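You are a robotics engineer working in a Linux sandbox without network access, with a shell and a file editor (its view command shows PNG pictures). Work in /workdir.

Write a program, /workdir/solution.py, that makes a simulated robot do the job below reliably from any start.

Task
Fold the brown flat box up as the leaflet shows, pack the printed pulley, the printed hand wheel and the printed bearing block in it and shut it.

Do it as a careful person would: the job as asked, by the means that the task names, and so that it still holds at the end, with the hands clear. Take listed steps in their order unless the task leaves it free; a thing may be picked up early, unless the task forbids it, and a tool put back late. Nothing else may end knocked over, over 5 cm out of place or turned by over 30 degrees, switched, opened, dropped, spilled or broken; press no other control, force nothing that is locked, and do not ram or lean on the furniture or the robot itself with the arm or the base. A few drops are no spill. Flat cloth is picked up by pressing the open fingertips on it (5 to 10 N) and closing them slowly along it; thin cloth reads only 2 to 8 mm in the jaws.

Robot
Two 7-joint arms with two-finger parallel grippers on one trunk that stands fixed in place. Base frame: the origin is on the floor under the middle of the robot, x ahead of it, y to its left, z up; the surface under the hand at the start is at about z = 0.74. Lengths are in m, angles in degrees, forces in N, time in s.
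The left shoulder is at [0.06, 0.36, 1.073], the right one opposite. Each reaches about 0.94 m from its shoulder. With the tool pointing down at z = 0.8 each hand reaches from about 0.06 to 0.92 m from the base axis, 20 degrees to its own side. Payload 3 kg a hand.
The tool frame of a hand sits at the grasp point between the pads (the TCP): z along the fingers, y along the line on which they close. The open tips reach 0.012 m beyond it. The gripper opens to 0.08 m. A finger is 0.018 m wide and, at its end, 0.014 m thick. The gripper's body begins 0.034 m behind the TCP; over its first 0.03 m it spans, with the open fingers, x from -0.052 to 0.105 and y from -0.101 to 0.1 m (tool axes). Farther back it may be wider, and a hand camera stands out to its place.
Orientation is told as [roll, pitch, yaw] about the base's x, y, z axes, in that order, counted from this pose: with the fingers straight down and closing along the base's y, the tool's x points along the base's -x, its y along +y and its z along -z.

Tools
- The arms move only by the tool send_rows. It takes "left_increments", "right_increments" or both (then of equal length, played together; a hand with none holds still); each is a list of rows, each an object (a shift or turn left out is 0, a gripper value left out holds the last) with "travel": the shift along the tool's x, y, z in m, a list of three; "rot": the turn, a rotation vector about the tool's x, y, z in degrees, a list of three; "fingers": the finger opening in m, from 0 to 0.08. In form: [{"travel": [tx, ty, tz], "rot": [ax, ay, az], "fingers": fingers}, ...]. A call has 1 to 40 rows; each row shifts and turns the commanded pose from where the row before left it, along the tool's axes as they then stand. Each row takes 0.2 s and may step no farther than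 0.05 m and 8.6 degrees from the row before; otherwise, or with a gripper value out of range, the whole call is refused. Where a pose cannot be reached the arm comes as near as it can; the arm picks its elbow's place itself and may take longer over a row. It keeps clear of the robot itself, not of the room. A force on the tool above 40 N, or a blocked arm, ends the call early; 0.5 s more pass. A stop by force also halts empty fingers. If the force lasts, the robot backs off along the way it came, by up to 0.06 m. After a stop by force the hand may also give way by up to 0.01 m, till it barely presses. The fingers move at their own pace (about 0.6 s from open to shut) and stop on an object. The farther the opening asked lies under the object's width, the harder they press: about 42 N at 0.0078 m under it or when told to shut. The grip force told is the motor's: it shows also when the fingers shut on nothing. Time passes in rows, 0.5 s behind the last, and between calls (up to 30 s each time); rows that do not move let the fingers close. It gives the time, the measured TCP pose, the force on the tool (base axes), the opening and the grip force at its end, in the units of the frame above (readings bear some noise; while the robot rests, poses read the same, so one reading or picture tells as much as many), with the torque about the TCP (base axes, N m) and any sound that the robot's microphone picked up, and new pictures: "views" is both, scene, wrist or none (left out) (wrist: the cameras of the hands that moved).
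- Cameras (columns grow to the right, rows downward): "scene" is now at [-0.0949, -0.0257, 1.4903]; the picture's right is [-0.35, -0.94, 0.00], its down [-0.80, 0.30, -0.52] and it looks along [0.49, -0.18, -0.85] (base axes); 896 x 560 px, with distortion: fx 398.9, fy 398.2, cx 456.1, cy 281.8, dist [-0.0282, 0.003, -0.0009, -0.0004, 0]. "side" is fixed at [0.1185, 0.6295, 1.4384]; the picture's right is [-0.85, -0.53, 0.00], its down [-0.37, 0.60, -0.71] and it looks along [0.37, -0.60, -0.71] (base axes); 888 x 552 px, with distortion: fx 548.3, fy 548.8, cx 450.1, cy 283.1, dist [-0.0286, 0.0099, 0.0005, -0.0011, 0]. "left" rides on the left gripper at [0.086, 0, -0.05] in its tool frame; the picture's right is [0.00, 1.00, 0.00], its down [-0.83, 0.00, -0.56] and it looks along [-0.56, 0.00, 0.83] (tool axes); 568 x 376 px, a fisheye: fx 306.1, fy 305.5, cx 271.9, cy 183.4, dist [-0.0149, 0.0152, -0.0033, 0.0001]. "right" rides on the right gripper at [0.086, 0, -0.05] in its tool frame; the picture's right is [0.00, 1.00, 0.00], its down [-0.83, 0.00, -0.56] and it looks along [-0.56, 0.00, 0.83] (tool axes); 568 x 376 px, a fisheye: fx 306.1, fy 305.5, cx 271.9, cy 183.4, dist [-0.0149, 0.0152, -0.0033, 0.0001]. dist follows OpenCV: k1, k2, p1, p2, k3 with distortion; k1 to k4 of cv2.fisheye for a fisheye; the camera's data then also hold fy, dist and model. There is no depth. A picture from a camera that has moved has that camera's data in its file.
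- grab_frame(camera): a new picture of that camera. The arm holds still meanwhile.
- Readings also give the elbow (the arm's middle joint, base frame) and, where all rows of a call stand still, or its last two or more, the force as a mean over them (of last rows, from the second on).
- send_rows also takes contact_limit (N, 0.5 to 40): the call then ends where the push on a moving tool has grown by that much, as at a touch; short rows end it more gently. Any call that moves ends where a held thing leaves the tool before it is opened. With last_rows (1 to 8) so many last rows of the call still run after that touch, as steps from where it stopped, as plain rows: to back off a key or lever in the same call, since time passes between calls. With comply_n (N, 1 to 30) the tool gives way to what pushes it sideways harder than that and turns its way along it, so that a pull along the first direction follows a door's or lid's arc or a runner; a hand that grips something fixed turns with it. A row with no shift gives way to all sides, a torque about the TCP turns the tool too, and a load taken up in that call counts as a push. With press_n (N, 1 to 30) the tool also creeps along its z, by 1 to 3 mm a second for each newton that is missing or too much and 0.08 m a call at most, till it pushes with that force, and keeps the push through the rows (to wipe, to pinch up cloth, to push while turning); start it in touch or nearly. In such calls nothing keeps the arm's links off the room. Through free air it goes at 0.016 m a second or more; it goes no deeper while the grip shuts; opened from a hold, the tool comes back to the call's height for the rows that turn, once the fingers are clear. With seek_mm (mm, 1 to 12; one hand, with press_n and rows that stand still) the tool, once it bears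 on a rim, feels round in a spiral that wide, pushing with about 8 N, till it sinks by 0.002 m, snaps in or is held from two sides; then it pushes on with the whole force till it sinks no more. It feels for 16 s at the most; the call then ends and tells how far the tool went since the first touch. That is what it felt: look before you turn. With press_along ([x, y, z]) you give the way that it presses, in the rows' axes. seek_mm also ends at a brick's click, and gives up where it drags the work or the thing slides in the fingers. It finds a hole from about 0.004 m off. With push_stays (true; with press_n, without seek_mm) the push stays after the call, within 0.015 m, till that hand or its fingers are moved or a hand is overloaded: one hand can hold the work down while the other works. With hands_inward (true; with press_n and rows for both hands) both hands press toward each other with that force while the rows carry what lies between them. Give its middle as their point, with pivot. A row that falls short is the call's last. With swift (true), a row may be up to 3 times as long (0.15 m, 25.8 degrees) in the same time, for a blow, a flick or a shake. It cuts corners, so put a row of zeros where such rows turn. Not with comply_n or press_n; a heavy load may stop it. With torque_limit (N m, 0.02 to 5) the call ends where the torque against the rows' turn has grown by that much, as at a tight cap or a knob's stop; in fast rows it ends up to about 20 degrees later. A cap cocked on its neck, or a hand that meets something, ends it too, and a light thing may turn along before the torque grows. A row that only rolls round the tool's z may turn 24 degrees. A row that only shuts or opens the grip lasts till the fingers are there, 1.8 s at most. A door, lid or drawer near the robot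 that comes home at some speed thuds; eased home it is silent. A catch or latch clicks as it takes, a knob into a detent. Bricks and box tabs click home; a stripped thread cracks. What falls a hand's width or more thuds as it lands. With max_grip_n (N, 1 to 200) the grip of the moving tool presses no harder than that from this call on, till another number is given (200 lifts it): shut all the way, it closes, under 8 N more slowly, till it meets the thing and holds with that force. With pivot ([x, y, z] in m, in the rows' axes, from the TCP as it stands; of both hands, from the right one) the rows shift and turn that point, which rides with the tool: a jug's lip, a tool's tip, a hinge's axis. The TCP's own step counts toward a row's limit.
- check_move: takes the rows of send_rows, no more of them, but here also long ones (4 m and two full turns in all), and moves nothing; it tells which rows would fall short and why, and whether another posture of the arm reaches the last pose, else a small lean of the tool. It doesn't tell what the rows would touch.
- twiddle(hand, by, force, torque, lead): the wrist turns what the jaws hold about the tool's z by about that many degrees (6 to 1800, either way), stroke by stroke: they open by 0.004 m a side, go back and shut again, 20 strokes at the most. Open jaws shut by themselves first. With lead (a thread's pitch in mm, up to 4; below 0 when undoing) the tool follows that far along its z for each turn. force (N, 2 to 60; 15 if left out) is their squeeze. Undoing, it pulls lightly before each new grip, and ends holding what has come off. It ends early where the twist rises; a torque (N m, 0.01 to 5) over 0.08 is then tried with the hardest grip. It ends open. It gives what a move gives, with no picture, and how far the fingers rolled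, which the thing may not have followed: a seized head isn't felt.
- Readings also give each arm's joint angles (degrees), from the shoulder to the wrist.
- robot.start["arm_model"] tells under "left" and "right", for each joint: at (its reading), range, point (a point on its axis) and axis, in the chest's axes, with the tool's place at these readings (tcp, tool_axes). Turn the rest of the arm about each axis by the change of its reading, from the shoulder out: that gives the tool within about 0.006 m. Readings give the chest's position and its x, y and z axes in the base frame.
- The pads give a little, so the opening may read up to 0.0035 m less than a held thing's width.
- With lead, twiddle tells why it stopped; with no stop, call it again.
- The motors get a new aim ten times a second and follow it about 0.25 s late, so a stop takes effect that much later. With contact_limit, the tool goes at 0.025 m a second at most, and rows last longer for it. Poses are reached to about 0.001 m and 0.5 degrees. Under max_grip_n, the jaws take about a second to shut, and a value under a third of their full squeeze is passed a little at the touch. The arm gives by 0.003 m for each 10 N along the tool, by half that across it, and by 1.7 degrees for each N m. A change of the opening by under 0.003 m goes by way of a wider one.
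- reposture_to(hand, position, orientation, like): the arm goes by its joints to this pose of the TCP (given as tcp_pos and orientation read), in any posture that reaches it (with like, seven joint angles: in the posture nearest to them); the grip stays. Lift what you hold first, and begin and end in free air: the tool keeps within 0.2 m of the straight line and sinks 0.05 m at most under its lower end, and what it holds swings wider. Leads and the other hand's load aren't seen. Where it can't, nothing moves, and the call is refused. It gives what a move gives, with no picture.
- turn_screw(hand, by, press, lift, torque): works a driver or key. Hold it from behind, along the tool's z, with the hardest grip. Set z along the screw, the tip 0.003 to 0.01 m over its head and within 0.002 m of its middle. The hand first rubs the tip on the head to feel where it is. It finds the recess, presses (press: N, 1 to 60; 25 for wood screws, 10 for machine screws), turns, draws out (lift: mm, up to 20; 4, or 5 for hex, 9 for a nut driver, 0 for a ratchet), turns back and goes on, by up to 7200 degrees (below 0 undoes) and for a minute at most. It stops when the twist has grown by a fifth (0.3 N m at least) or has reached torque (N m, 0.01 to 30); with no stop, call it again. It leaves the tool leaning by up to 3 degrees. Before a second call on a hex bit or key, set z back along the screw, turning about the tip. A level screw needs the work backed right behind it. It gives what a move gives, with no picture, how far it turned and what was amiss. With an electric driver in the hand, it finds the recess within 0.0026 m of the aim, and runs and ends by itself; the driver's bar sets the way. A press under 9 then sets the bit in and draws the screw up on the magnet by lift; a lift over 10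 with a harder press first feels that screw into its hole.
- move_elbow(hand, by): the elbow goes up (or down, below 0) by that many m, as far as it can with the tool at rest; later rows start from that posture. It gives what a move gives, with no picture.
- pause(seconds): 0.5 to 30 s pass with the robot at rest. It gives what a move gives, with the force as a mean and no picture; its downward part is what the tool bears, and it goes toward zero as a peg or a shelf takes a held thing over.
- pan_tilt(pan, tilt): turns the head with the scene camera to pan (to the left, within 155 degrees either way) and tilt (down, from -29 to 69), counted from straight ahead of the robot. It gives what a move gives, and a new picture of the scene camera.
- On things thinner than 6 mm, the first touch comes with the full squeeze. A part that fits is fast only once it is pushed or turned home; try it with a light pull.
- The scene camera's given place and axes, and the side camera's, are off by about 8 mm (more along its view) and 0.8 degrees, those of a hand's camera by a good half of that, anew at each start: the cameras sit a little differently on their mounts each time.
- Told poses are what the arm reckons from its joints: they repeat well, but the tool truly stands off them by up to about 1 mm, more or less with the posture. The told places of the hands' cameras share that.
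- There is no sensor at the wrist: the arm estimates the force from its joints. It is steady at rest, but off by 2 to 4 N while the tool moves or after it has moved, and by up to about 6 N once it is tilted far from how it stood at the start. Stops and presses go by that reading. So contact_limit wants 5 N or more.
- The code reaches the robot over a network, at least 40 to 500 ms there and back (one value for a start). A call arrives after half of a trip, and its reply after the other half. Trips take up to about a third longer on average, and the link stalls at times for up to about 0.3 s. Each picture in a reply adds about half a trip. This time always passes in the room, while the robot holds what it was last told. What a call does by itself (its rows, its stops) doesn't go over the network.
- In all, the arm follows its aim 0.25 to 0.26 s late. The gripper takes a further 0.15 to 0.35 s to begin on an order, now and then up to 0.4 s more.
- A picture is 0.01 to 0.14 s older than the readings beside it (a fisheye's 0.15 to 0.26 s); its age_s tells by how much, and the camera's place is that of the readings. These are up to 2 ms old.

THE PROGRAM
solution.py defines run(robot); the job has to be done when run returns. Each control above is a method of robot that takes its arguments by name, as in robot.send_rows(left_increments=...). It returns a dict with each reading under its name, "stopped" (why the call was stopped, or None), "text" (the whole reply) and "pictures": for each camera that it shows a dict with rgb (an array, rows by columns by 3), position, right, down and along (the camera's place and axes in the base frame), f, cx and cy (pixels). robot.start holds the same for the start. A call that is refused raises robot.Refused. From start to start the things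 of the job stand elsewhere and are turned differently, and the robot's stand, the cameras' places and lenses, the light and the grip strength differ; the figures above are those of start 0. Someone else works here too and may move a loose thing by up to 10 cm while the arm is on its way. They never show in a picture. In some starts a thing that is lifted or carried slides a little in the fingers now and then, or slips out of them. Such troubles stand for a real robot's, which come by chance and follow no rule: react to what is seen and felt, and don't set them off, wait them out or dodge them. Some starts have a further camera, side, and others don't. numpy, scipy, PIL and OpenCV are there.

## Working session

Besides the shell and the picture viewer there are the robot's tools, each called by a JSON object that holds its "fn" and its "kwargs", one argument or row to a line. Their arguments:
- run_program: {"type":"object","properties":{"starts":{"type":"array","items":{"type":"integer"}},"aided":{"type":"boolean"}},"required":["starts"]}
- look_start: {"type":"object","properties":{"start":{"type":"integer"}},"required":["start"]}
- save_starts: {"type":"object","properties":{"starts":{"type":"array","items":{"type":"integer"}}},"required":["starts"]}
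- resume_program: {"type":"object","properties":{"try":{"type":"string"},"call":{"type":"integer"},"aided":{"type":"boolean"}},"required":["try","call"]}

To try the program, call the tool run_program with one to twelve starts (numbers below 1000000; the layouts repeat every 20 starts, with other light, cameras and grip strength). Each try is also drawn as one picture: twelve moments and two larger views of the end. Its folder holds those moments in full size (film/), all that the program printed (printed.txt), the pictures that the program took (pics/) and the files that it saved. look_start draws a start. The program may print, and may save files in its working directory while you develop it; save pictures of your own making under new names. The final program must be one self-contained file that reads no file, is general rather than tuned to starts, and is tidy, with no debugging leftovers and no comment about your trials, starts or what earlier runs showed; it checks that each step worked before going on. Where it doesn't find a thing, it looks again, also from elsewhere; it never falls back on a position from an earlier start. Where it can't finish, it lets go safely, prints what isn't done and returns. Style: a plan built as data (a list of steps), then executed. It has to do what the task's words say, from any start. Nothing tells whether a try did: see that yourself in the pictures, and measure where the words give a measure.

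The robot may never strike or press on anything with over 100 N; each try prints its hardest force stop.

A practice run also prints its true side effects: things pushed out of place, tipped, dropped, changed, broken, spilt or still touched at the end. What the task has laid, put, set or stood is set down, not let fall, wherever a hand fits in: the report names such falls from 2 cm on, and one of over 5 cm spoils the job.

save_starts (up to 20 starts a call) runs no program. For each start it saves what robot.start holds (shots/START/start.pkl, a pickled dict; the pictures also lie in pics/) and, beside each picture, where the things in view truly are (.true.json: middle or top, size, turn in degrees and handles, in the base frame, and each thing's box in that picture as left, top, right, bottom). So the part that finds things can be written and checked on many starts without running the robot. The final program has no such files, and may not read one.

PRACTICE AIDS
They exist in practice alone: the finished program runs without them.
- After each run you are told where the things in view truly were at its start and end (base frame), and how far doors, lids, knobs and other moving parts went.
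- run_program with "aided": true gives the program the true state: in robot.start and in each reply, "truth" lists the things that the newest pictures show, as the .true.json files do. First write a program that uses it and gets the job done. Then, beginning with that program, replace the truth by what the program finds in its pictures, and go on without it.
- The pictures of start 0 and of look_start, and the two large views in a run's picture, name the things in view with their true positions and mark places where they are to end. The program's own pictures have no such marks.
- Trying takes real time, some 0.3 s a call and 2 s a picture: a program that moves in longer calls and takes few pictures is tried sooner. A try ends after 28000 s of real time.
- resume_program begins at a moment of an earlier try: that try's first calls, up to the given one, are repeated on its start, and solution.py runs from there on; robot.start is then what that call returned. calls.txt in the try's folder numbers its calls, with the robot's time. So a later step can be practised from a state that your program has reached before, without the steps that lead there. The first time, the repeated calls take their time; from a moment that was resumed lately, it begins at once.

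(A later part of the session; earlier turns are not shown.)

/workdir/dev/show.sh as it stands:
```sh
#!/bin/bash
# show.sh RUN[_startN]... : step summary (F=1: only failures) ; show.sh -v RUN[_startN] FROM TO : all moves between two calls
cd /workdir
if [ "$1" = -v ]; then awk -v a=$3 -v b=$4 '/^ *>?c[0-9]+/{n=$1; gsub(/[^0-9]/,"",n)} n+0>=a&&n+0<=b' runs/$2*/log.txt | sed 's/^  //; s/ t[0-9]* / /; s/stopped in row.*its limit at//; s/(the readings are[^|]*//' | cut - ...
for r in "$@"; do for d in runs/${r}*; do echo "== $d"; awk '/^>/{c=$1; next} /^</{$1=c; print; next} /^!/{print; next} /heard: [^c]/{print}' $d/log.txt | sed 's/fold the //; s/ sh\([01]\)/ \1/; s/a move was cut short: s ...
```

View /workdir/runs/056_start96/film.png

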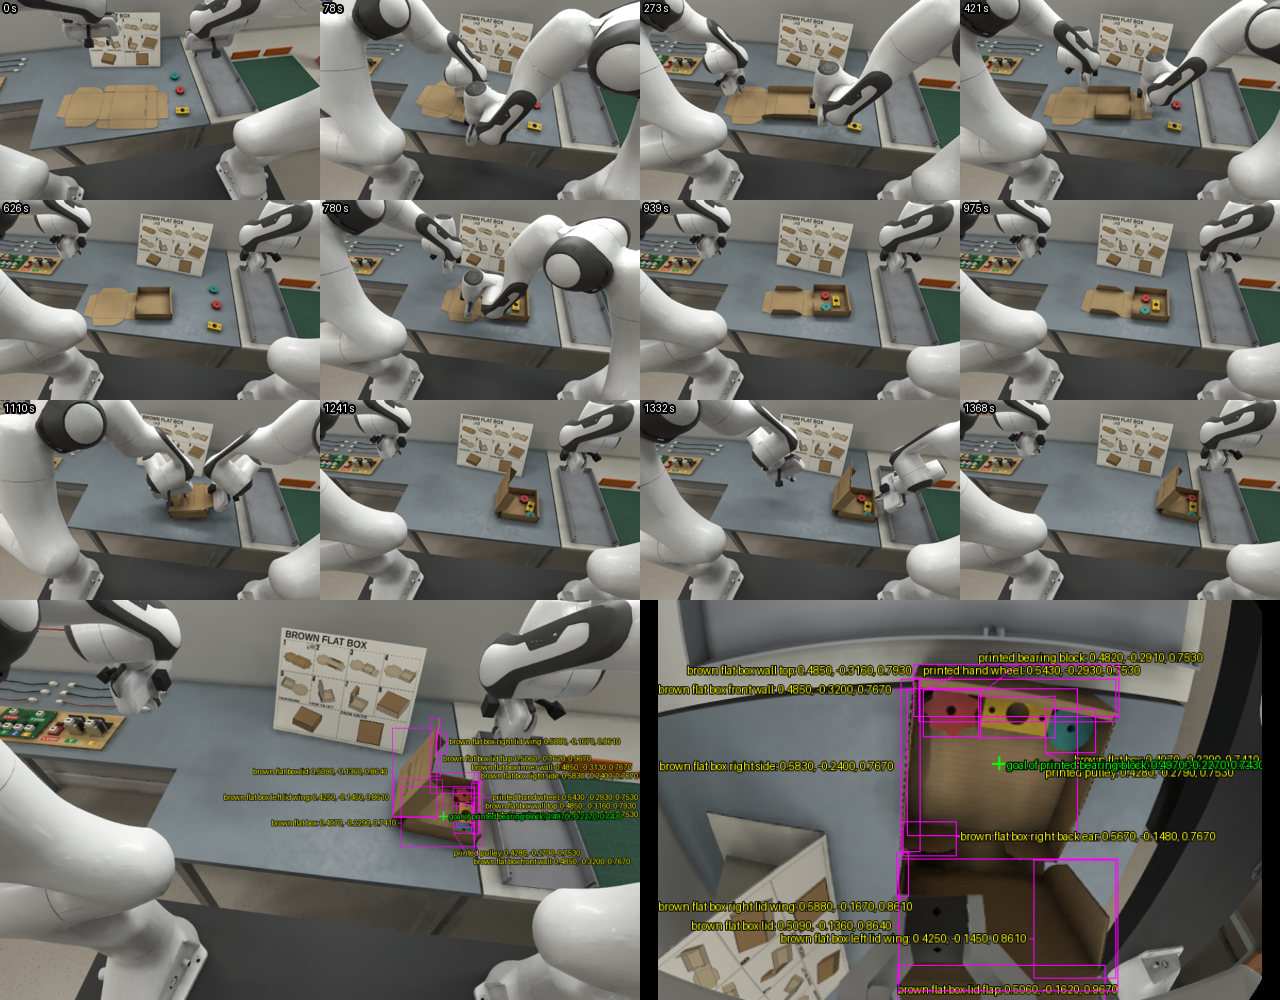

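```bash
cd /workdir; cat dev/dbg.py; W=230 dev/show.sh -v 056_start96 520 592
```

```text
# ---- development add-on
import pickle, json, sys
LOG=open('log.txt','a'); ST=open('state.jsonl','a'); TXT=open('text.txt','a')
def log(*a): print(*a,file=LOG,flush=True)
def f4(v): return '['+' '.join('%.1f'%(x*1000) for x in v)+']'
def f1(v): return '['+' '.join('%.0f'%x for x in v)+']'
SHORT={'right side':'Rs','left side':'Ls','right back ear':'Rbe','left back ear':'Lbe','right front ear':'Rfe','left front ear':'Lfe','front wall':'fw','wall top':'top','inner wall':'in','back wall':'bw','lid':'lid','lid flap':'flap','right lid wing':'Rw','left lid wing':'Lw'}
MINE={'far side':'Rs','near side':'Ls','far back ear':'Rbe','near back ear':'Lbe','far front ear':'Rfe','near front ear':'Lfe','front':'fw','top':'top','inner':'in','back':'bw','lid':'lid','flap':'flap','far wing':'Rw','near wing':'Lw'}
class Truth:
    def __init__(s): s.ang={}; s.things={}; s.shown={}; s.n=0; s.calls=0; s.job=None; s.part=None; s.pics=[]; s.share=0
    def take(s,r):
        for t in r.get('truth') or []:
            n=t['name']; s.things[n]=t
            if n.startswith('brown flat box ') and 'now' in t: s.ang[SHORT[n[15:]]]=t['now']
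    def news(s,fr):
        A=dict(s.ang)
        if 'brown flat box' in s.things:
            b=s.things['brown flat box']; A['box']='%s y%.0f t%s'%(f1(np.r_[fr.local(b['centre'][:2]),b['centre'][2]-.741]*1000),b['yaw']-fr.yaw,b['tilt'])
        if s.part in s.things: t=s.things[s.part]; A['part']='%s t%s'%(f1(np.r_[fr.local(t['centre'][:2]),t['centre'][2]-.74]*1000),t['tilt'])
        out=[]
        for k,v in sorted(A.items()):
            o=s.shown.get(k,0.0)
            if (v!=o) if isinstance(v,str) else abs(v-o)>0.7: out.append('%s=%s'%(k,v if isinstance(v,str) else '%.0f'%v)); s.shown[k]=v
        return ' '.join(out)
T=Truth()
class Spy:
    def __init__(s,r):
        global STATE
        s._r=r; s.start=r.start; s.Refused=r.Refused; T.take(r.start)
        if r.start['clock']>1: _,T.calls,STATE=min(STATES,key=lambda x:abs(x[0]-r.start['clock'])); log('resumed',T.calls,r.start['clock'])
    def __getattr__(s,k):
        f=getattr(s._r,k)
        def g(**kw):
            r=f(**kw); T.calls+=1; T.take(r); print('--',T.calls,k,'\n'+r['text'],file=TXT,flush=True)
            return r
        return g
def report(arms,fr,hands,tag=''):
    known=('clock','left_','right_','chest','head','left joints','right joints','stops so far','the force on the tool changed by as much')
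    extra=[l[:130] for l in arms.last['text'].split('\n') if l and not l.startswith(known)]
    s=''
    for h in hands:
        m=fr.into(arms.measured(h)); e=m-fr.into(arms.aim[h]); F=arms.force(h); F=np.r_[F[:2]@turn2(fr.yaw),F[2]]
        s+=' %s%s e%s F%s'%(h[0].upper(),f4(m[:3]),f4(e[:3]),f1(F))+(' w%.1f'%(m[6]*1000) if m[6]>0.001 else '')+('/%.0f'%arms.last[h+'_grasp_force'] if m[6]>.001 and arms.last[h+'_grasp_force']>4 else '')+(' rot%s'%f1(e[3:6]) if abs(e[3:6]).max()>1.5 else '')
    log('  c%d t%.0f'%(T.calls,arms.last['clock']),tag+s,'STOP' if arms.last['stopped'] else '',*extra,'|',T.news(fr))
_move=Arms.move
def move(self,ways,*a,**k):
    r=_move(self,ways,*a,**k); f=sys._getframe(1)
    while f.f_code.co_name in('go','approach','lower'): f=f.f_back
    report(self,T.job.box,ways,f.f_code.co_name); return r
Arms.move=move
_pause=Arms.pause
def pause(self,seconds):
    _pause(self,seconds)
    if seconds>1: report(self,T.job.box,[],'pause')
Arms.pause=pause
_picture=Eyes.picture
def picture(self,camera):
    p=_picture(self,camera); name='v%03d_%s'%(T.calls,camera); T.pics.append(name)
    cv2.imwrite(name+'.png',p.data['rgb'][...,::-1])
    pickle.dump(({k:v for k,v in p.data.items() if k!='rgb'},T.things,T.ang,{k:v.copy() for k,v in self.mounts.items()},[*self.box.xy,self.box.yaw],self.angles),open(name+'.pkl','wb')); return p
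Eyes.picture=picture
_fit=fit_box
def fit_box(*a,**k):
    r=_fit(*a,**k); T.share=r[2]; return r
def state(job,number):
    print(json.dumps(dict(call=T.calls,number=number,box=[*job.box.xy,job.box.yaw],angles=job.angles,mounts={k:v.tolist() for k,v in job.mounts.items()},aim={k:v.tolist() for k,v in job.arms.aim.items()},clicks=job.arms.clicks,curled=job.curled,stage=job.stage,goals=[[*g.xy,g.yaw] for g in job.goals],head=job.head)),file=ST,flush=True)
_attempt=attempt
def attempt(job,step,*tasks):
    task=tasks[-1]
    if task is step.action: state(job,ALL.index(step)); log('>c%d t%.0f'%(T.calls,job.arms.last['clock']),step.name,'J1',f1([job.arms.joints(h)[0] for h in HANDS])); T.pics=[]
    T.part='printed '+task[1] if 'pack' in step.name else None
    r=_attempt(job,step,*tasks)
    if task is step.check:
        b=T.things.get('brown flat box'); o='(%.3f %.3f %.0f)'%(*job.box.xy,job.box.yaw)
        if b: o+=' err%s %.1f'%(f1(job.box.local(b['centre'][:2])*1000),b['yaw']-job.box.yaw)
        focus=[MINE[k] for k in task[1:2] if k in MINE]
        o+=' '+' '.join('%s=%.0f/%.0f'%(MINE[k],v,T.ang.get(MINE[k],-99)) for k,v in job.angles.items() if MINE[k] in focus or abs(v-T.ang.get(MINE[k],v))>5 or not b)
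        if 'pack' in step.name:
            t=T.things.get('printed '+task[1]); p=job.table.parts.get(task[1]); o+=' part %s true %s'%(p and f1(job.box.local(p.xy)*1000),t and f1(np.r_[job.box.local(t['centre'][:2]),t['centre'][2]-.74]*1000))
        log('<','ok' if r else 'FAIL',step.name,'sh%.2f'%T.share,o)
    return r
_print=print
def print(*a,**k):
    if 'file' not in k: log('!',*a)
    _print(*a,**k)
_init=Job.__init__
def init(self,robot):
    _init(self,robot); T.job=self
    if 'STATE' in globals():
        self.box=Frame(*STATE['box']); self.angles=STATE['angles']; self.mounts.update({k:np.array(v) for k,v in STATE['mounts'].items()})
        self.arms.clicks=STATE['clicks']; self.curled=STATE.get('curled',STATE['angles'].get('inner',0)>20)
        self.stage=STATE.get('stage'); self.goals=[Frame(*g) for g in STATE.get('goals',[])]; self.head=tuple(STATE.get('head') or HEAD_AIMS[0])
        if STATE['call']!=T.calls: return
        self.arms.aim={k:np.array(v) for k,v in STATE['aim'].items()}
        self.scene=self.picture('scene'); self.table=Table(self.scene,self.box,self.angles)
Job.__init__=init
ALL=list(PLAN); _run=run
def run(robot):
    robot=Spy(robot); PLAN[:]=ALL[(lambda S:S.get('number',0)+(S.get('number',0)>3 and 'stage' not in S))(globals().get('STATE',{})):globals().get('UNTIL',99)]
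    _run(robot)
c520 pin R[0.2 -84.6 57.0] e[2.9 0.7 5.9] F[2 2 15]  | box=[-1 2 1] y-0 t0
c521 pin R[0.1 -85.0 56.8] e[3.0 -0.0 8.7] F[-0 1 25]  | box=[-1 2 1] y-0 t1
c522 raise_lid L[0.5 324.1 21.4] e[0.5 -0.8 -0.0] F[1 1 -0] w36.0  | box=[-1 2 2] y-0 t1
c523 grip_card L[0.6 326.5 21.3] e[0.6 1.5 -0.2] F[1 4 -1] w2.7/27  | flap=66
c524 raise_lid L[-0.4 310.3 91.8] e[-0.4 1.0 -0.5] F[1 4 -1] w2.7/27  | flap=59 lid=10
c525 raise_lid L[-0.4 273.7 154.0] e[-0.4 1.2 -1.2] F[-2 4 -2] w2.7/27  | box=[-1 1 2] y-0 t1 flap=52 lid=18
c526 raise_lid L[-0.3 217.2 204.2] e[-0.3 -0.8 0.0] F[-1 4 -2] w2.7/27  | flap=46 lid=20
c527 raise_lid L[-0.6 150.9 233.4] e[-0.6 0.0 -0.8] F[-2 3 -3] w2.7/27  | flap=40
c528 pause  | 
c529 raise_lid L[0.5 296.0 120.8] e[0.5 0.6 -0.8] F[1 1 -1] w2.7/27  | box=[-1 1 0] y-0 t0 flap=56 lid=8
c530 raise_lid L[0.3 294.8 121.5] e[0.3 -0.6 -0.1] F[-1 2 -1] w35.7  | lid=6
c531 raise_lid L[0.1 299.8 163.6] e[0.1 -0.2 -0.8] F[1 1 -1] w35.7  | 
c532 lean_lid L[0.2 337.0 53.1] e[0.2 -0.1 0.3] F[0 2 1]  | flap=65
c533 lean_lid L[-0.8 213.6 171.9] e[-0.8 -1.0 -0.7] F[1 2 1]  | box=[-1 1 1] y-0 t0 lid=14
c534 lean_lid L[-0.8 130.9 158.0] e[-0.8 -0.4 -0.3] F[1 2 0] w79.9  | lid=18
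c535 lean_lid L[0.5 70.5 76.9] e[0.5 -0.5 0.4] F[1 1 4] w80.1  | Lbe=90 Rbe=90 box=[-1 1 0] y-0 t0 bw=90 lid=45
c536 lean_lid L[0.5 67.4 70.1] e[0.5 1.4 0.8] F[-0 6 6] w80.1  | lid=49
c537 tuck_flap R[-3.0 -149.9 70.0] e[-0.1 0.1 -0.0] F[2 1 1]  | box=[-2 -1 0] y-0 t0
c538 tuck_flap R[0.6 -132.4 35.0] e[0.6 0.4 -0.5] F[-2 -2 0]  | 
c539 tuck_flap R[0.1 -101.3 35.6] e[0.1 -0.4 0.1] F[-1 -4 1]  | box=[-1 0 0] y-0 t0
c540 tuck_flap L[1.3 63.2 67.3] e[1.7 2.9 5.6] F[-4 13 14] w79.9  | box=[-1 -1 0] y-0 t0 flap=64 lid=58
c541 tuck_flap R[0.7 -128.6 76.6] e[0.7 -2.2 1.7] F[-1 -8 -1]  | box=[-1 -2 0] y-0 t0 bw=88 flap=8 lid=64
c542 tuck_flap L[-0.2 57.2 57.5] e[0.1 -0.8 -0.3] F[0 1 2] w80.1  | box=[-2 -2 0] y-0 t0 bw=90 flap=-1 lid=72
c543 tuck_flap R[1.8 -93.6 65.2] e[1.8 -7.1 3.3] F[-3 -23 7]  | Rw=92 box=[-0 4 24] y-0 t15 bw=87 flap=-3 lid=92
c544 tuck_flap L[1.0 62.7 52.4] e[1.6 6.4 -0.5] F[-0 15 3] w80.1  | Lfe=91 Rfe=91 box=[-1 4 12] y-0 t7 bw=90 flap=-47 fw=90 lid=89
c545 tuck_flap L[1.5 59.4 51.3] e[2.1 4.0 0.9] F[-1 10 2] w80.1 R[0.3 -94.6 61.9] e[0.3 -3.1 -0.0] F[0 -10 -3]  | box=[-1 1 12] y-0 t7 flap=-48
c546 tuck_flap R[0.2 -132.9 62.5] e[0.2 0.5 0.6] F[-1 -0 -2]  | Lfe=90 Rfe=90 box=[-2 -2 0] y-0 t0 bw=88 flap=-6 fw=89 lid=86
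c547 tuck_flap L[0.8 53.4 48.6] e[1.5 -0.6 5.2] F[-2 3 11] w79.7  | box=[-1 -2 0] y-0 t0 bw=90 flap=-7 lid=89
c548 tuck_flap L[-0.1 65.4 68.3] e[-0.1 -0.4 -1.1] F[-0 1 2] w80.1  | Lbe=89 Rbe=89 box=[-2 -5 0] y-0 t0 bw=85 flap=1 lid=73
c549 tuck_flap R[0.6 -133.0 35.6] e[0.6 -0.2 0.1] F[-2 -1 1]  | box=[-2 -4 0] y-0 t0 bw=86 flap=2 lid=78
c550 tuck_flap R[0.8 -102.0 36.4] e[0.8 -1.1 0.9] F[0 -6 0]  | box=[-2 -1 0] y1 t0 bw=87 flap=4
c551 tuck_flap L[-0.4 61.4 61.1] e[-0.1 1.0 -0.5] F[1 5 0] w80.1  | box=[-3 0 1] y1 t0
c552 tuck_flap R[-0.3 -125.7 75.8] e[-0.3 0.7 0.9] F[-0 1 -2]  | box=[-3 -4 0] y1 t0 bw=85 lid=71
c553 tuck_flap L[-0.3 58.4 56.5] e[0.0 0.4 -1.3] F[2 -0 2] w80.1  | box=[-4 -4 0] y1 t0 bw=86 lid=77
c554 tuck_flap R[-0.1 -87.0 63.0] e[-0.1 -0.5 1.1] F[0 -5 1]  | box=[-4 0 0] y-0 t0 bw=87 flap=-66 lid=87
c555 tuck_flap L[-0.6 57.5 51.7] e[0.0 1.2 -1.1] F[1 6 2] w80.1  | box=[-4 0 0] y1 t0 flap=-67
c556 tuck_flap L[-0.6 55.8 50.1] e[-0.0 0.4 -0.3] F[-0 2 -0] w80.1 R[-0.2 -91.4 62.5] e[-0.2 0.1 0.6] F[0 -1 1]  | box=[-4 -1 0] y-0 t0 flap=-61
c557 tuck_flap R[0.3 -132.9 62.7] e[0.3 0.5 0.8] F[-0 2 -0]  | box=[-4 -2 0] y-0 t0 flap=-16
c558 tuck_flap L[0.3 53.5 48.2] e[1.0 -0.5 4.9] F[-1 4 11] w79.7  | Lbe=91 Rbe=91 box=[-3 -3 0] y-0 t0 bw=89 flap=-24 lid=91
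c559 tuck_flap L[-0.0 65.7 68.6] e[-0.1 -0.1 -0.8] F[-2 1 0] w80.1  | Lbe=89 Rbe=89 box=[-3 -4 0] y-0 t0 bw=86 flap=-12 lid=75
c560 tuck_flap R[0.4 -132.6 37.0] e[0.4 0.2 1.5] F[-1 -1 1]  | flap=-9 lid=79
c561 tuck_flap R[-0.0 -101.0 36.5] e[-0.0 -0.1 1.0] F[-2 -5 0]  | Lw=89 box=[-3 0 0] y1 t0 bw=89 fw=90 lid=59
c562 tuck_flap L[-0.7 60.8 61.2] e[-0.3 0.4 -0.4] F[-2 3 0] w80.1  | Lbe=90 Rbe=90 box=[-3 1 0] y1 t0 bw=90 fw=90 lid=65
c563 tuck_flap R[-0.0 -126.0 75.8] e[-0.0 0.4 0.9] F[0 -2 -2]  | Lbe=89 Rbe=89 box=[-3 -3 0] y-0 t0 bw=86 flap=-16 lid=69
c564 tuck_flap L[-0.8 58.3 56.7] e[-0.4 0.3 -1.1] F[1 1 1] w80.1  | box=[-3 -3 0] y1 t0 lid=77
c565 tuck_flap R[-0.3 -87.2 63.0] e[-0.3 -0.7 1.1] F[-0 -4 2]  | box=[-4 -1 0] y-0 t0 bw=87 flap=-73 lid=86
c566 tuck_flap L[-0.9 56.7 51.4] e[-0.3 0.4 -1.5] F[-0 5 1] w80.1  | 
c567 tuck_flap L[-0.5 55.5 51.0] e[0.1 0.1 0.6] F[2 3 4] w79.7 R[0.1 -91.1 63.0] e[0.1 0.3 1.1] F[0 -0 -2]  | box=[-3 -2 0] y-0 t0 flap=-68 lid=86
c568 tuck_flap R[0.2 -133.2 62.9] e[0.2 0.2 1.0] F[0 2 -1]  | box=[-4 -2 0] y-0 t0 flap=-23 lid=87
c569 tuck_flap L[-0.1 53.6 47.6] e[0.6 -0.4 4.2] F[-3 5 11] w79.7  | Lbe=90 Rbe=90 box=[-3 -2 0] y-0 t0 bw=89 flap=-31 lid=91
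c570 pause  | box=[-3 -3 0] y-0 t0
c571 tuck_flap L[-0.9 53.7 54.2] e[-0.2 -0.3 -1.1] F[-0 2 -2] w80.1  | Lbe=90 Rbe=90 bw=88 flap=-23 lid=88
c572 tuck_flap L[-1.5 54.2 133.7] e[-0.8 0.2 -1.6] F[0 -1 -2] w80.1  | box=[-3 -2 0] y-0 t0 bw=86 flap=-22 lid=76
c573 rest L[82.4 568.3 218.7] e[-0.9 -1.2 -1.3] F[0 1 -2] R[78.5 -230.0 221.6] e[0.1 0.4 1.6] F[-0 0 -1]  | lid=56
< FAIL raise the back wall and shut the lid sh0.85 (0.468 -0.074 0) err[-1 2] -0.4 top=71/87 flap=65/-22 bw=54/86
>c575 raise the back wall and shut the lid J1 [-29 -1]
c576 shut R[-0.3 -84.2 81.3] e[-0.3 0.3 1.3] F[-1 -1 -0] L[-1.3 336.8 122.6] e[-1.3 -0.3 -0.2] F[0 -0 1]  | Rbe=88 box=[-1 2 0] y-0 t0
c578 pin R[-0.6 -84.0 63.5] e[-0.6 0.5 -0.1] F[1 -1 -0]  | 
c579 pin R[-0.2 -85.1 57.0] e[2.5 0.2 6.0] F[-0 1 16]  | Lbe=88 box=[-1 2 1] y-0 t0
c580 pin R[-0.3 -85.1 56.9] e[3.6 -0.5 8.4] F[4 -0 24]  | 
c581 pin R[-0.3 -84.7 56.9] e[1.7 -1.3 7.3] F[-1 -3 22]  | box=[-1 2 0] y-0 t0
c582 prop_back L[-2.2 173.7 32.2] e[-2.2 0.6 -1.2] F[0 3 0]  | bw=52
c583 prop_back L[-1.9 103.1 40.5] e[-1.9 1.0 -0.9] F[1 3 0]  | Lbe=90 Rbe=90 box=[-1 2 1] y-0 t0 bw=90 lid=56
c584 prop_back L[-2.0 100.4 50.5] e[-2.0 3.8 -0.4] F[-3 8 -0]  | box=[0 2 6] y-0 t4 fw=90 lid=56
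c585 prop_back L[2.5 96.2 69.7] e[0.0 0.0 0.0] F[1 2 1] w59.5 STOP  42 N | Lbe=93 Rbe=93 box=[3 -9 27] y-1 t17 fw=90 lid=54
c586 prop_back R[2.4 -93.6 56.9] e[4.4 -10.2 7.3] F[-1 -26 27]  | Lfe=91 Rfe=91 box=[4 -1 26] y-1 t16 fw=91
c587 prop_back L[3.6 94.4 72.6] e[0.0 0.0 0.0] F[0 0 0] w60.4 STOP  42 N | Lbe=90 Lfe=90 Rbe=89 Rfe=90 box=[6 -42 0] y-2 t0 bw=60 fw=89 lid=55
! raise the back wall and shut the lid: a move was cut short:  42 N 
c588 let_go L[3.7 94.3 199.2] e[0.1 -0.2 -0.8] F[0 1 -0] w80.1 R[3.0 -94.7 185.9] e[0.9 -0.5 0.1] F[1 -1 -1]  | Lbe=88 bw=52 lid=54
c589 rest L[86.4 573.0 223.5] e[0.5 -0.3 3.5] F[1 2 -1] R[81.4 -226.9 220.2] e[0.8 -0.3 0.2] F[-1 1 -0]  | 
< FAIL raise the back wall and shut the lid sh0.64 (0.475 -0.118 -2) err[-1 2] -0.1 top=71/87 flap=67/-23 lid=37/54
>c591 raise the back wall and shut the lid J1 [-26 -4]
c592 shut R[0.2 -84.9 79.9] e[0.2 -0.4 -0.1] F[-0 -1 -0] L[-0.4 336.8 125.4] e[-0.4 -0.3 2.5] F[-0 1 0]  | Rbe=88 box=[-1 2 0] y-0 t0
```

```bash
cd /workdir; for s in 94 48; do echo == $s; n=$(grep -n "^>c.*raise the back" runs/056_start$s/log.txt | head -1 | sed 's/.*>c\([0-9]*\).*/\1/'); W=230 dev/show.sh -v 056_start$s $((n+22)) 700; done
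```

```text
== 94
c502 lean_lid L[0.4 215.2 173.6] e[0.4 0.6 0.9] F[2 3 -2]  | flap=65 lid=6
c503 lean_lid L[0.4 131.7 158.9] e[0.4 0.4 0.6] F[1 5 0] w79.6  | box=[-1 1 1] y-0 t0 lid=9
c504 lean_lid L[0.7 71.1 77.7] e[0.7 0.1 1.2] F[1 4 2] w79.8  | Lbe=90 Rbe=90 box=[-1 1 0] y-0 t0 bw=90 lid=44
c505 lean_lid L[0.8 66.8 70.8] e[0.8 0.9 1.4] F[1 7 2] w79.8  | lid=48
c506 tuck_flap R[-1.7 -149.1 69.8] e[-0.1 0.9 -0.2] F[-0 2 -1]  | box=[-1 -0 0] y-0 t0
c507 tuck_flap R[0.7 -133.4 35.8] e[0.7 -0.6 0.3] F[-0 -2 -0]  | 
c508 tuck_flap R[0.7 -101.0 36.3] e[0.7 -0.1 0.8] F[-1 -3 -1]  | 
c509 tuck_flap L[0.8 63.3 67.9] e[1.1 2.9 6.3] F[-3 12 11] w79.8  | box=[-1 -1 0] y-0 t0 flap=63 lid=58
c510 tuck_flap R[-0.1 -126.2 75.5] e[-0.1 0.2 0.6] F[1 -0 -0]  | flap=53 lid=63
c511 tuck_flap L[0.3 58.6 59.7] e[0.7 0.6 1.8] F[1 2 0] w79.8  | box=[-1 -3 0] y-0 t0 lid=69
c512 tuck_flap R[0.6 -86.8 61.7] e[0.6 -0.4 -0.2] F[2 -4 -3]  | flap=99 lid=67
c513 tuck_flap L[0.3 57.3 54.9] e[0.8 1.0 2.0] F[3 7 2] w79.6  | box=[-1 -5 0] y-0 t0 bw=89 flap=109 lid=78
c514 tuck_flap L[-0.3 55.4 51.5] e[0.3 0.0 1.1] F[0 2 1] w79.8 R[0.8 -91.1 62.5] e[0.8 0.3 0.6] F[-0 0 -0]  | box=[0 -3 0] y-0 t0 bw=87 flap=91 lid=86
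c515 tuck_flap R[0.6 -133.4 62.6] e[0.6 0.0 0.7] F[-0 0 -0]  | 
c516 tuck_flap L[-0.2 54.1 45.6] e[0.5 0.2 2.3] F[1 4 3] w79.6  | box=[-1 -3 0] y-0 t0 bw=88 flap=86 lid=94
c517 pause  | box=[0 -3 0] y-0 t0
c518 tuck_flap L[-0.3 54.4 56.0] e[0.4 0.4 0.7] F[-0 3 -1] w79.8  | 
c519 tuck_flap L[-0.3 54.2 136.0] e[0.4 0.2 0.7] F[1 3 1] w79.8  | 
c520 rest L[79.1 570.3 219.7] e[-0.0 0.5 -0.3] F[1 2 -1] R[78.4 -230.9 221.2] e[0.4 -0.7 1.2] F[1 1 -1]  | 
< ok raise the back wall and shut the lid sh0.96 (0.473 -0.071 -0) err[-1 -2] 0.2 top=76/89 lid=88/94
! The box is folded, packed and shut.
== 48
c527 lean_lid L[0.5 337.6 52.5] e[0.5 0.4 -0.3] F[-2 1 0]  | flap=63 lid=-1
c528 lean_lid L[1.1 214.8 172.6] e[1.1 0.2 -0.1] F[-2 2 -0]  | box=[-2 1 1] y-1 t0 flap=64 lid=6
c529 lean_lid L[0.8 131.6 157.7] e[0.8 0.3 -0.6] F[-2 2 1] w79.6  | lid=9
c530 lean_lid L[1.1 71.4 76.1] e[1.1 0.3 -0.4] F[-2 1 2] w80.0  | Lbe=90 Rbe=90 box=[-2 1 0] y-1 t0 bw=90 lid=45
c531 lean_lid L[0.7 66.8 69.1] e[0.7 0.8 -0.3] F[-3 4 3] w80.0  | lid=50
c532 tuck_flap R[-2.4 -150.2 69.5] e[0.3 -0.2 -0.5] F[1 -0 3]  | box=[-3 -0 0] y-1 t0
c533 tuck_flap R[0.1 -132.2 35.6] e[0.1 0.6 0.1] F[3 -1 2]  | 
c534 tuck_flap R[0.9 -100.5 35.8] e[0.9 0.4 0.3] F[2 -3 0]  | box=[-3 1 0] y-1 t0
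c535 tuck_flap L[1.5 64.2 67.0] e[1.9 3.9 5.3] F[-4 10 14] w80.0  | box=[-3 -0 0] y-1 t0 flap=62 lid=58
c536 tuck_flap R[0.5 -125.7 75.9] e[0.5 0.8 1.0] F[3 -1 -1]  | box=[-3 -1 0] y-1 t0 flap=52 lid=63
c537 tuck_flap L[0.3 57.9 57.0] e[0.7 -0.1 -0.8] F[-1 2 1] w79.6  | box=[-3 -4 0] y-1 t0 lid=71
c538 tuck_flap R[0.2 -86.9 62.1] e[0.2 -0.4 0.2] F[5 -4 -0]  | box=[-2 -4 0] y-1 t0 flap=104 lid=68
c539 tuck_flap L[1.3 57.4 54.7] e[2.0 1.1 1.8] F[0 2 7] w80.0  | box=[-2 -5 0] y-1 t0 flap=115 lid=76
c540 tuck_flap L[1.3 57.0 53.1] e[2.0 1.6 2.7] F[-1 5 9] w79.6 R[0.0 -92.6 62.3] e[0.0 -1.1 0.4] F[2 -4 -2]  | box=[-2 -6 0] y-1 t0 flap=108 lid=79
c541 tuck_flap R[0.2 -133.2 62.9] e[0.2 0.3 1.0] F[3 1 -2]  | flap=95 lid=83
c542 tuck_flap L[0.5 53.6 45.3] e[1.2 -0.3 2.0] F[-4 2 8] w79.6  | Lbe=91 Rbe=91 flap=89 lid=91
c543 pause  | 
c544 tuck_flap L[0.1 53.7 54.1] e[0.9 -0.2 -1.2] F[-1 0 0] w79.6  | Lbe=90 Rbe=90 bw=89 flap=87 lid=93
c545 tuck_flap L[0.3 54.4 134.4] e[1.0 0.4 -0.9] F[-1 2 -0] w79.6  | 
c546 rest L[86.9 506.0 219.7] e[1.6 -1.7 -0.3] F[-1 2 0] R[74.1 -292.6 220.4] e[-0.3 -0.4 0.4] F[4 -0 0]  | 
< ok raise the back wall and shut the lid sh0.97 (0.473 -0.017 0) err[-3 2] -0.3 top=80/89
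! The box is folded, packed and shut.
```

```bash
cd /workdir; sed -n 1,75p dev/vision.py; grep -n "def shut" -A75 dev/steps_v5.py | sed -n 1,80p
```

```text
# ---------------------------------------------------------------- the box
# Its own frame: the origin is the middle of its floor, y points to the lid's end, x away from the robot.

CARD = 0.003
WALL = 0.0525                               # height of the creases on top of the walls
SIDE_X, SIDE_Y, SIDE_L = 0.0866, 0.0883, 0.0514
END_Y, LID_Y, ROLL_Y = 0.0916, 0.1426, 0.1495
FRONT_L = 0.107                             # front wall, wall top and inner wall in a row
WING_X, WING_L = 0.082, 0.043
FLAP_Y, FLAP_L = 0.3157, 0.0423
ACROSS, ALONG = {'near': -1, 'far': 1}, {'front': -1, 'back': 1}


def strip(half, y0, y1, half1=None):
    return [(-half, y0), (half, y0), (half1 or half, y1), (-(half1 or half), y1)]


def panel_table():
    """Name -> (parent, a point of the crease, outward direction, outline), all in the flat blank."""
    inner = [(0.0838, -ROLL_Y), (0.0812, -0.1988), (0.064, -0.1988), (0.063, -0.202), (0.031, -0.202), (0.030, -0.1988)]
    panels = {'floor': (None, None, None, strip(SIDE_X, -END_Y, END_Y)),
              'front': ('floor', (0, -END_Y), (0, -1), strip(0.0877, -END_Y, -LID_Y)),
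              'top': ('front', (0, -LID_Y), (0, -1), strip(0.084, -LID_Y, -ROLL_Y)),
              'inner': ('top', (0, -ROLL_Y), (0, -1), inner + [(-x, y) for x, y in inner[::-1]]),
              'back': ('floor', (0, END_Y), (0, 1), strip(0.0877, END_Y, LID_Y)),
              'lid': ('back', (0, LID_Y), (0, 1), strip(0.083, LID_Y, FLAP_Y)),
              'flap': ('lid', (0, FLAP_Y), (0, 1), strip(0.0776, FLAP_Y, 0.3587, 0.0656))}
    side = [(SIDE_X, -SIDE_Y), (SIDE_X + SIDE_L, -SIDE_Y), (SIDE_X + SIDE_L, SIDE_Y), (SIDE_X, SIDE_Y)]
    wing = [(WING_X, 0.148), (0.0915, 0.152), (0.101, 0.1587), (0.110, 0.169), (0.1178, 0.1817), (WING_X + WING_L, 0.199),
            (WING_X + WING_L, 0.293), (WING_X, 0.309)]
    for where, sx in ACROSS.items():
        panels[where + ' side'] = ('floor', (sx * SIDE_X, 0), (sx, 0), [(sx * x, y) for x, y in side])
        panels[where + ' wing'] = ('lid', (sx * WING_X, 0), (sx, 0), [(sx * x, y) for x, y in wing])
        for end, sy in ALONG.items():
            tip = 0.1476 - 0.0009 * sy
            ear = [(0.0895, SIDE_Y), (0.136, SIDE_Y), (0.136, 0.128), (0.126, tip), (0.0895, tip)]
            panels[f'{where} {end} ear'] = (where + ' side', (0, sy * SIDE_Y), (0, sy), [(sx * x, sy * y) for x, y in ear])
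    return panels


PANELS = panel_table()


def along_outline(outline, gap=0.004):
    """Points on the two faces of a panel along its outline."""
    corners = np.array(outline + outline[:1], float)
    flat = np.vstack([np.linspace(a, b, max(1, round(np.linalg.norm(b - a) / gap)), endpoint=False)
                      for a, b in zip(corners, corners[1:])])
    return np.stack([np.c_[flat, np.full(len(flat), z)] for z in (0, CARD)])


RIMS = {name: along_outline(panel[3]) for name, panel in PANELS.items()}


def folded(box, angles):
    """The outlines of all panels in the base frame: name -> [face, point, xyz]."""
    places, rims = {None: (Rotation.from_euler('z', box.yaw, degrees=True).as_matrix(), np.r_[box.xy, TABLE_Z])}, {}
    for name, (parent, crease, outward, _) in PANELS.items():
        R, t = places[parent]
        if angles.get(name):
            Q = Rotation.from_rotvec(np.array([outward[1], -outward[0], 0]) * angles[name], degrees=True).as_matrix()
            pivot = np.r_[crease, CARD / 2]
            R, t = R @ Q, t + R @ (pivot - Q @ pivot)
        places[name] = R, t
        rims[name] = RIMS[name] @ R.T + t
    return rims


# ---------------------------------------------------------------- pictures

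MOUNT_SPREAD = {'scene': np.r_[0.008, 0.008, 0.014, np.radians([0.8] * 3)],
                'right': np.r_[[0.005] * 3, np.radians([0.5] * 3)]}

621:    def shut(self):
622-        """Shuts the lid from as far open as it stands, with the box held down by its front wall."""
623-        opening, hold = self.opening(), pose(0, -0.081, WALL + 0.003, 90, (0, -35))
624-        hold = raised(hold, 0.5 * corner_drop(hold))
625-        self.approach(right=raised(hold, 0.02) if opening > 40 else changed(hold, y=-0.15),
626-                      left=self.flap_grip(0, 0.036, 0.065) if opening > 168 else raised(leaner(FLAP_Y + 0.01, 0.06, 32), 0.07))
627-        if opening > 40:
628-            self.arms.settle('right')
629-            self.go(right=[hold, self.loaded('right', hold, np.array([0, 0, 14]))], step=0.004)
630-        if opening > 168:
631-            self.raise_lid()
632-        self.lean_lid()
633-        self.tuck_flap()
634-
635-    def flap_grip(self, a, jaws, up=0.022):
636-        """The hand on the flap, so far from its crease, while the lid is raised by this angle."""
637-        lean = 90 - self.angles['flap'] - 0.72 * a
638-        return pose(0, END_Y + LID_REACH * cosd(a) + up * sind(lean), CARD / 2 + LID_REACH * sind(a) + up * cosd(lean), 0, (0, lean), jaws)
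639-
640-    def raise_lid(self):
641-        """Takes the flap and swings the back wall up until it keeps an angle."""
642-        grip = self.flap_grip
643-        self.arms.settle('left')
644-        self.go(left=[grip(0, 0.036)], step=0.02)
645-        self.grip_card('left', grip(0, 0))
646-        self.go(left=[grip(a, 0) for a in np.linspace(0, 72, 13)[1:]], step=0.015)
647-        self.arms.pause(3)
648-        self.go(left=[grip(a, 0) for a in np.linspace(72, 26, 5)[1:]], step=0.025)
649-        self.go(left=[grip(26, 0.036)])
650-        self.go(left=[grip(26, 0.036, 0.065)])
651-
652-    def lean_lid(self):
653-        """Pushes the lid from behind until the back wall stands and the lid leans over the box."""
654-        def swing(a, jaws):
655-            return leaner(END_Y + LID_REACH * cosd(a), LID_REACH * sind(a) - np.interp(a, [50, 90], [0.008, 0.03]),
656-                          np.interp(a, [40, 90], [32, 42]), jaws)
657-
658-        behind = leaner(FLAP_Y + 0.01, 0.06, 32)
659-        self.go(left=[changed(behind, z=self.at('left')[2]), behind])
660-        self.go(left=[swing(a, 0) for a in (18, 24, 30, 36, 43, 50, 60)], step=0.012)
661-        self.go(left=[swing(60, jaws) for jaws in np.arange(0.01, 0.081, 0.01)] + [swing(a, 0.08) for a in (70, 80, 90)], step=0.012)
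662-        self.go(left=[leaner(END_Y - r * cosd(a) + CARD / 2 * sind(a), WALL + r * sind(a) + CARD / 2 * cosd(a), 44, 0.08)
663-                      for a, r in ((80, 0.13), (70, 0.115), (60, 0.1), (50, 0.09), (45, 0.085))], step=0.008)
664-        self.go(left=[astride(40)], step=0.005)
665-
666-    def tuck_flap(self):
667-        """Lowers the lid while the other hand pushes the flap in behind the front wall."""
668-        def tucker(y, z=0.065):
669-            return pose(0, y - FINGER_X * cosd(18), z - FINGER_X * sind(18), 90, (0, -18))
670-
671-        def lower(angles, newtons):
672-            self.go(left=[self.loaded('left', astride(a), np.array([0, 0.5, newtons])) for a in angles], step=0.003, turn=1.2)
673-
674-        now = self.at('right')
675-        self.go(right=[raised(now, 0.012), changed(now, y=-0.15, z=0.07), tucker(-0.135, 0.04)], step=0.02)
676-        self.arms.settle('right')
677-        lower((30, 24, 19), 3)
678-        self.go(right=[tucker(-0.115, 0.04), tucker(-END_Y - CARD / 2, 0.04)], step=0.004)
679-        self.go(right=[tucker(-0.108, 0.04), tucker(-0.112), tucker(-0.078)], step=0.004)
680-        lower((16, 12), 5)
681-        self.go(right=[tucker(-0.12)], step=0.01)
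682-        lower((8, 4, 0, -2), 6)
683-        self.arms.pause(6)
684-        self.go(left=[raised(self.at('left'), 0.012)], step=0.002)
685-        self.go(left=[raised(self.at('left'), 0.08)], step=0.015)
686-
687-    def is_shut(self):
688-        self.look([{'back': 90, 'lid': a, 'flap': 90} for a in (90, 85, 80, 70, 60, 45, 30, 15)]
689-                  + [{'back': b, 'lid': a} for b in range(80, -1, -10) for a in (60, 45, 30, 15, 0)], at=None)
690-        return self.angles['back'] > 80 and self.opening() < 4
691-
692-
693-def roller(y, z, lean=0, jaws=0.0):
694-    """The hand at the front wall, with the lower edge of its inner pad at y, z."""
695-    return pose(0, y - jaws / 2 * cosd(lean), z - jaws / 2 * sind(lean), 0, (0, -lean), jaws)
696-
```

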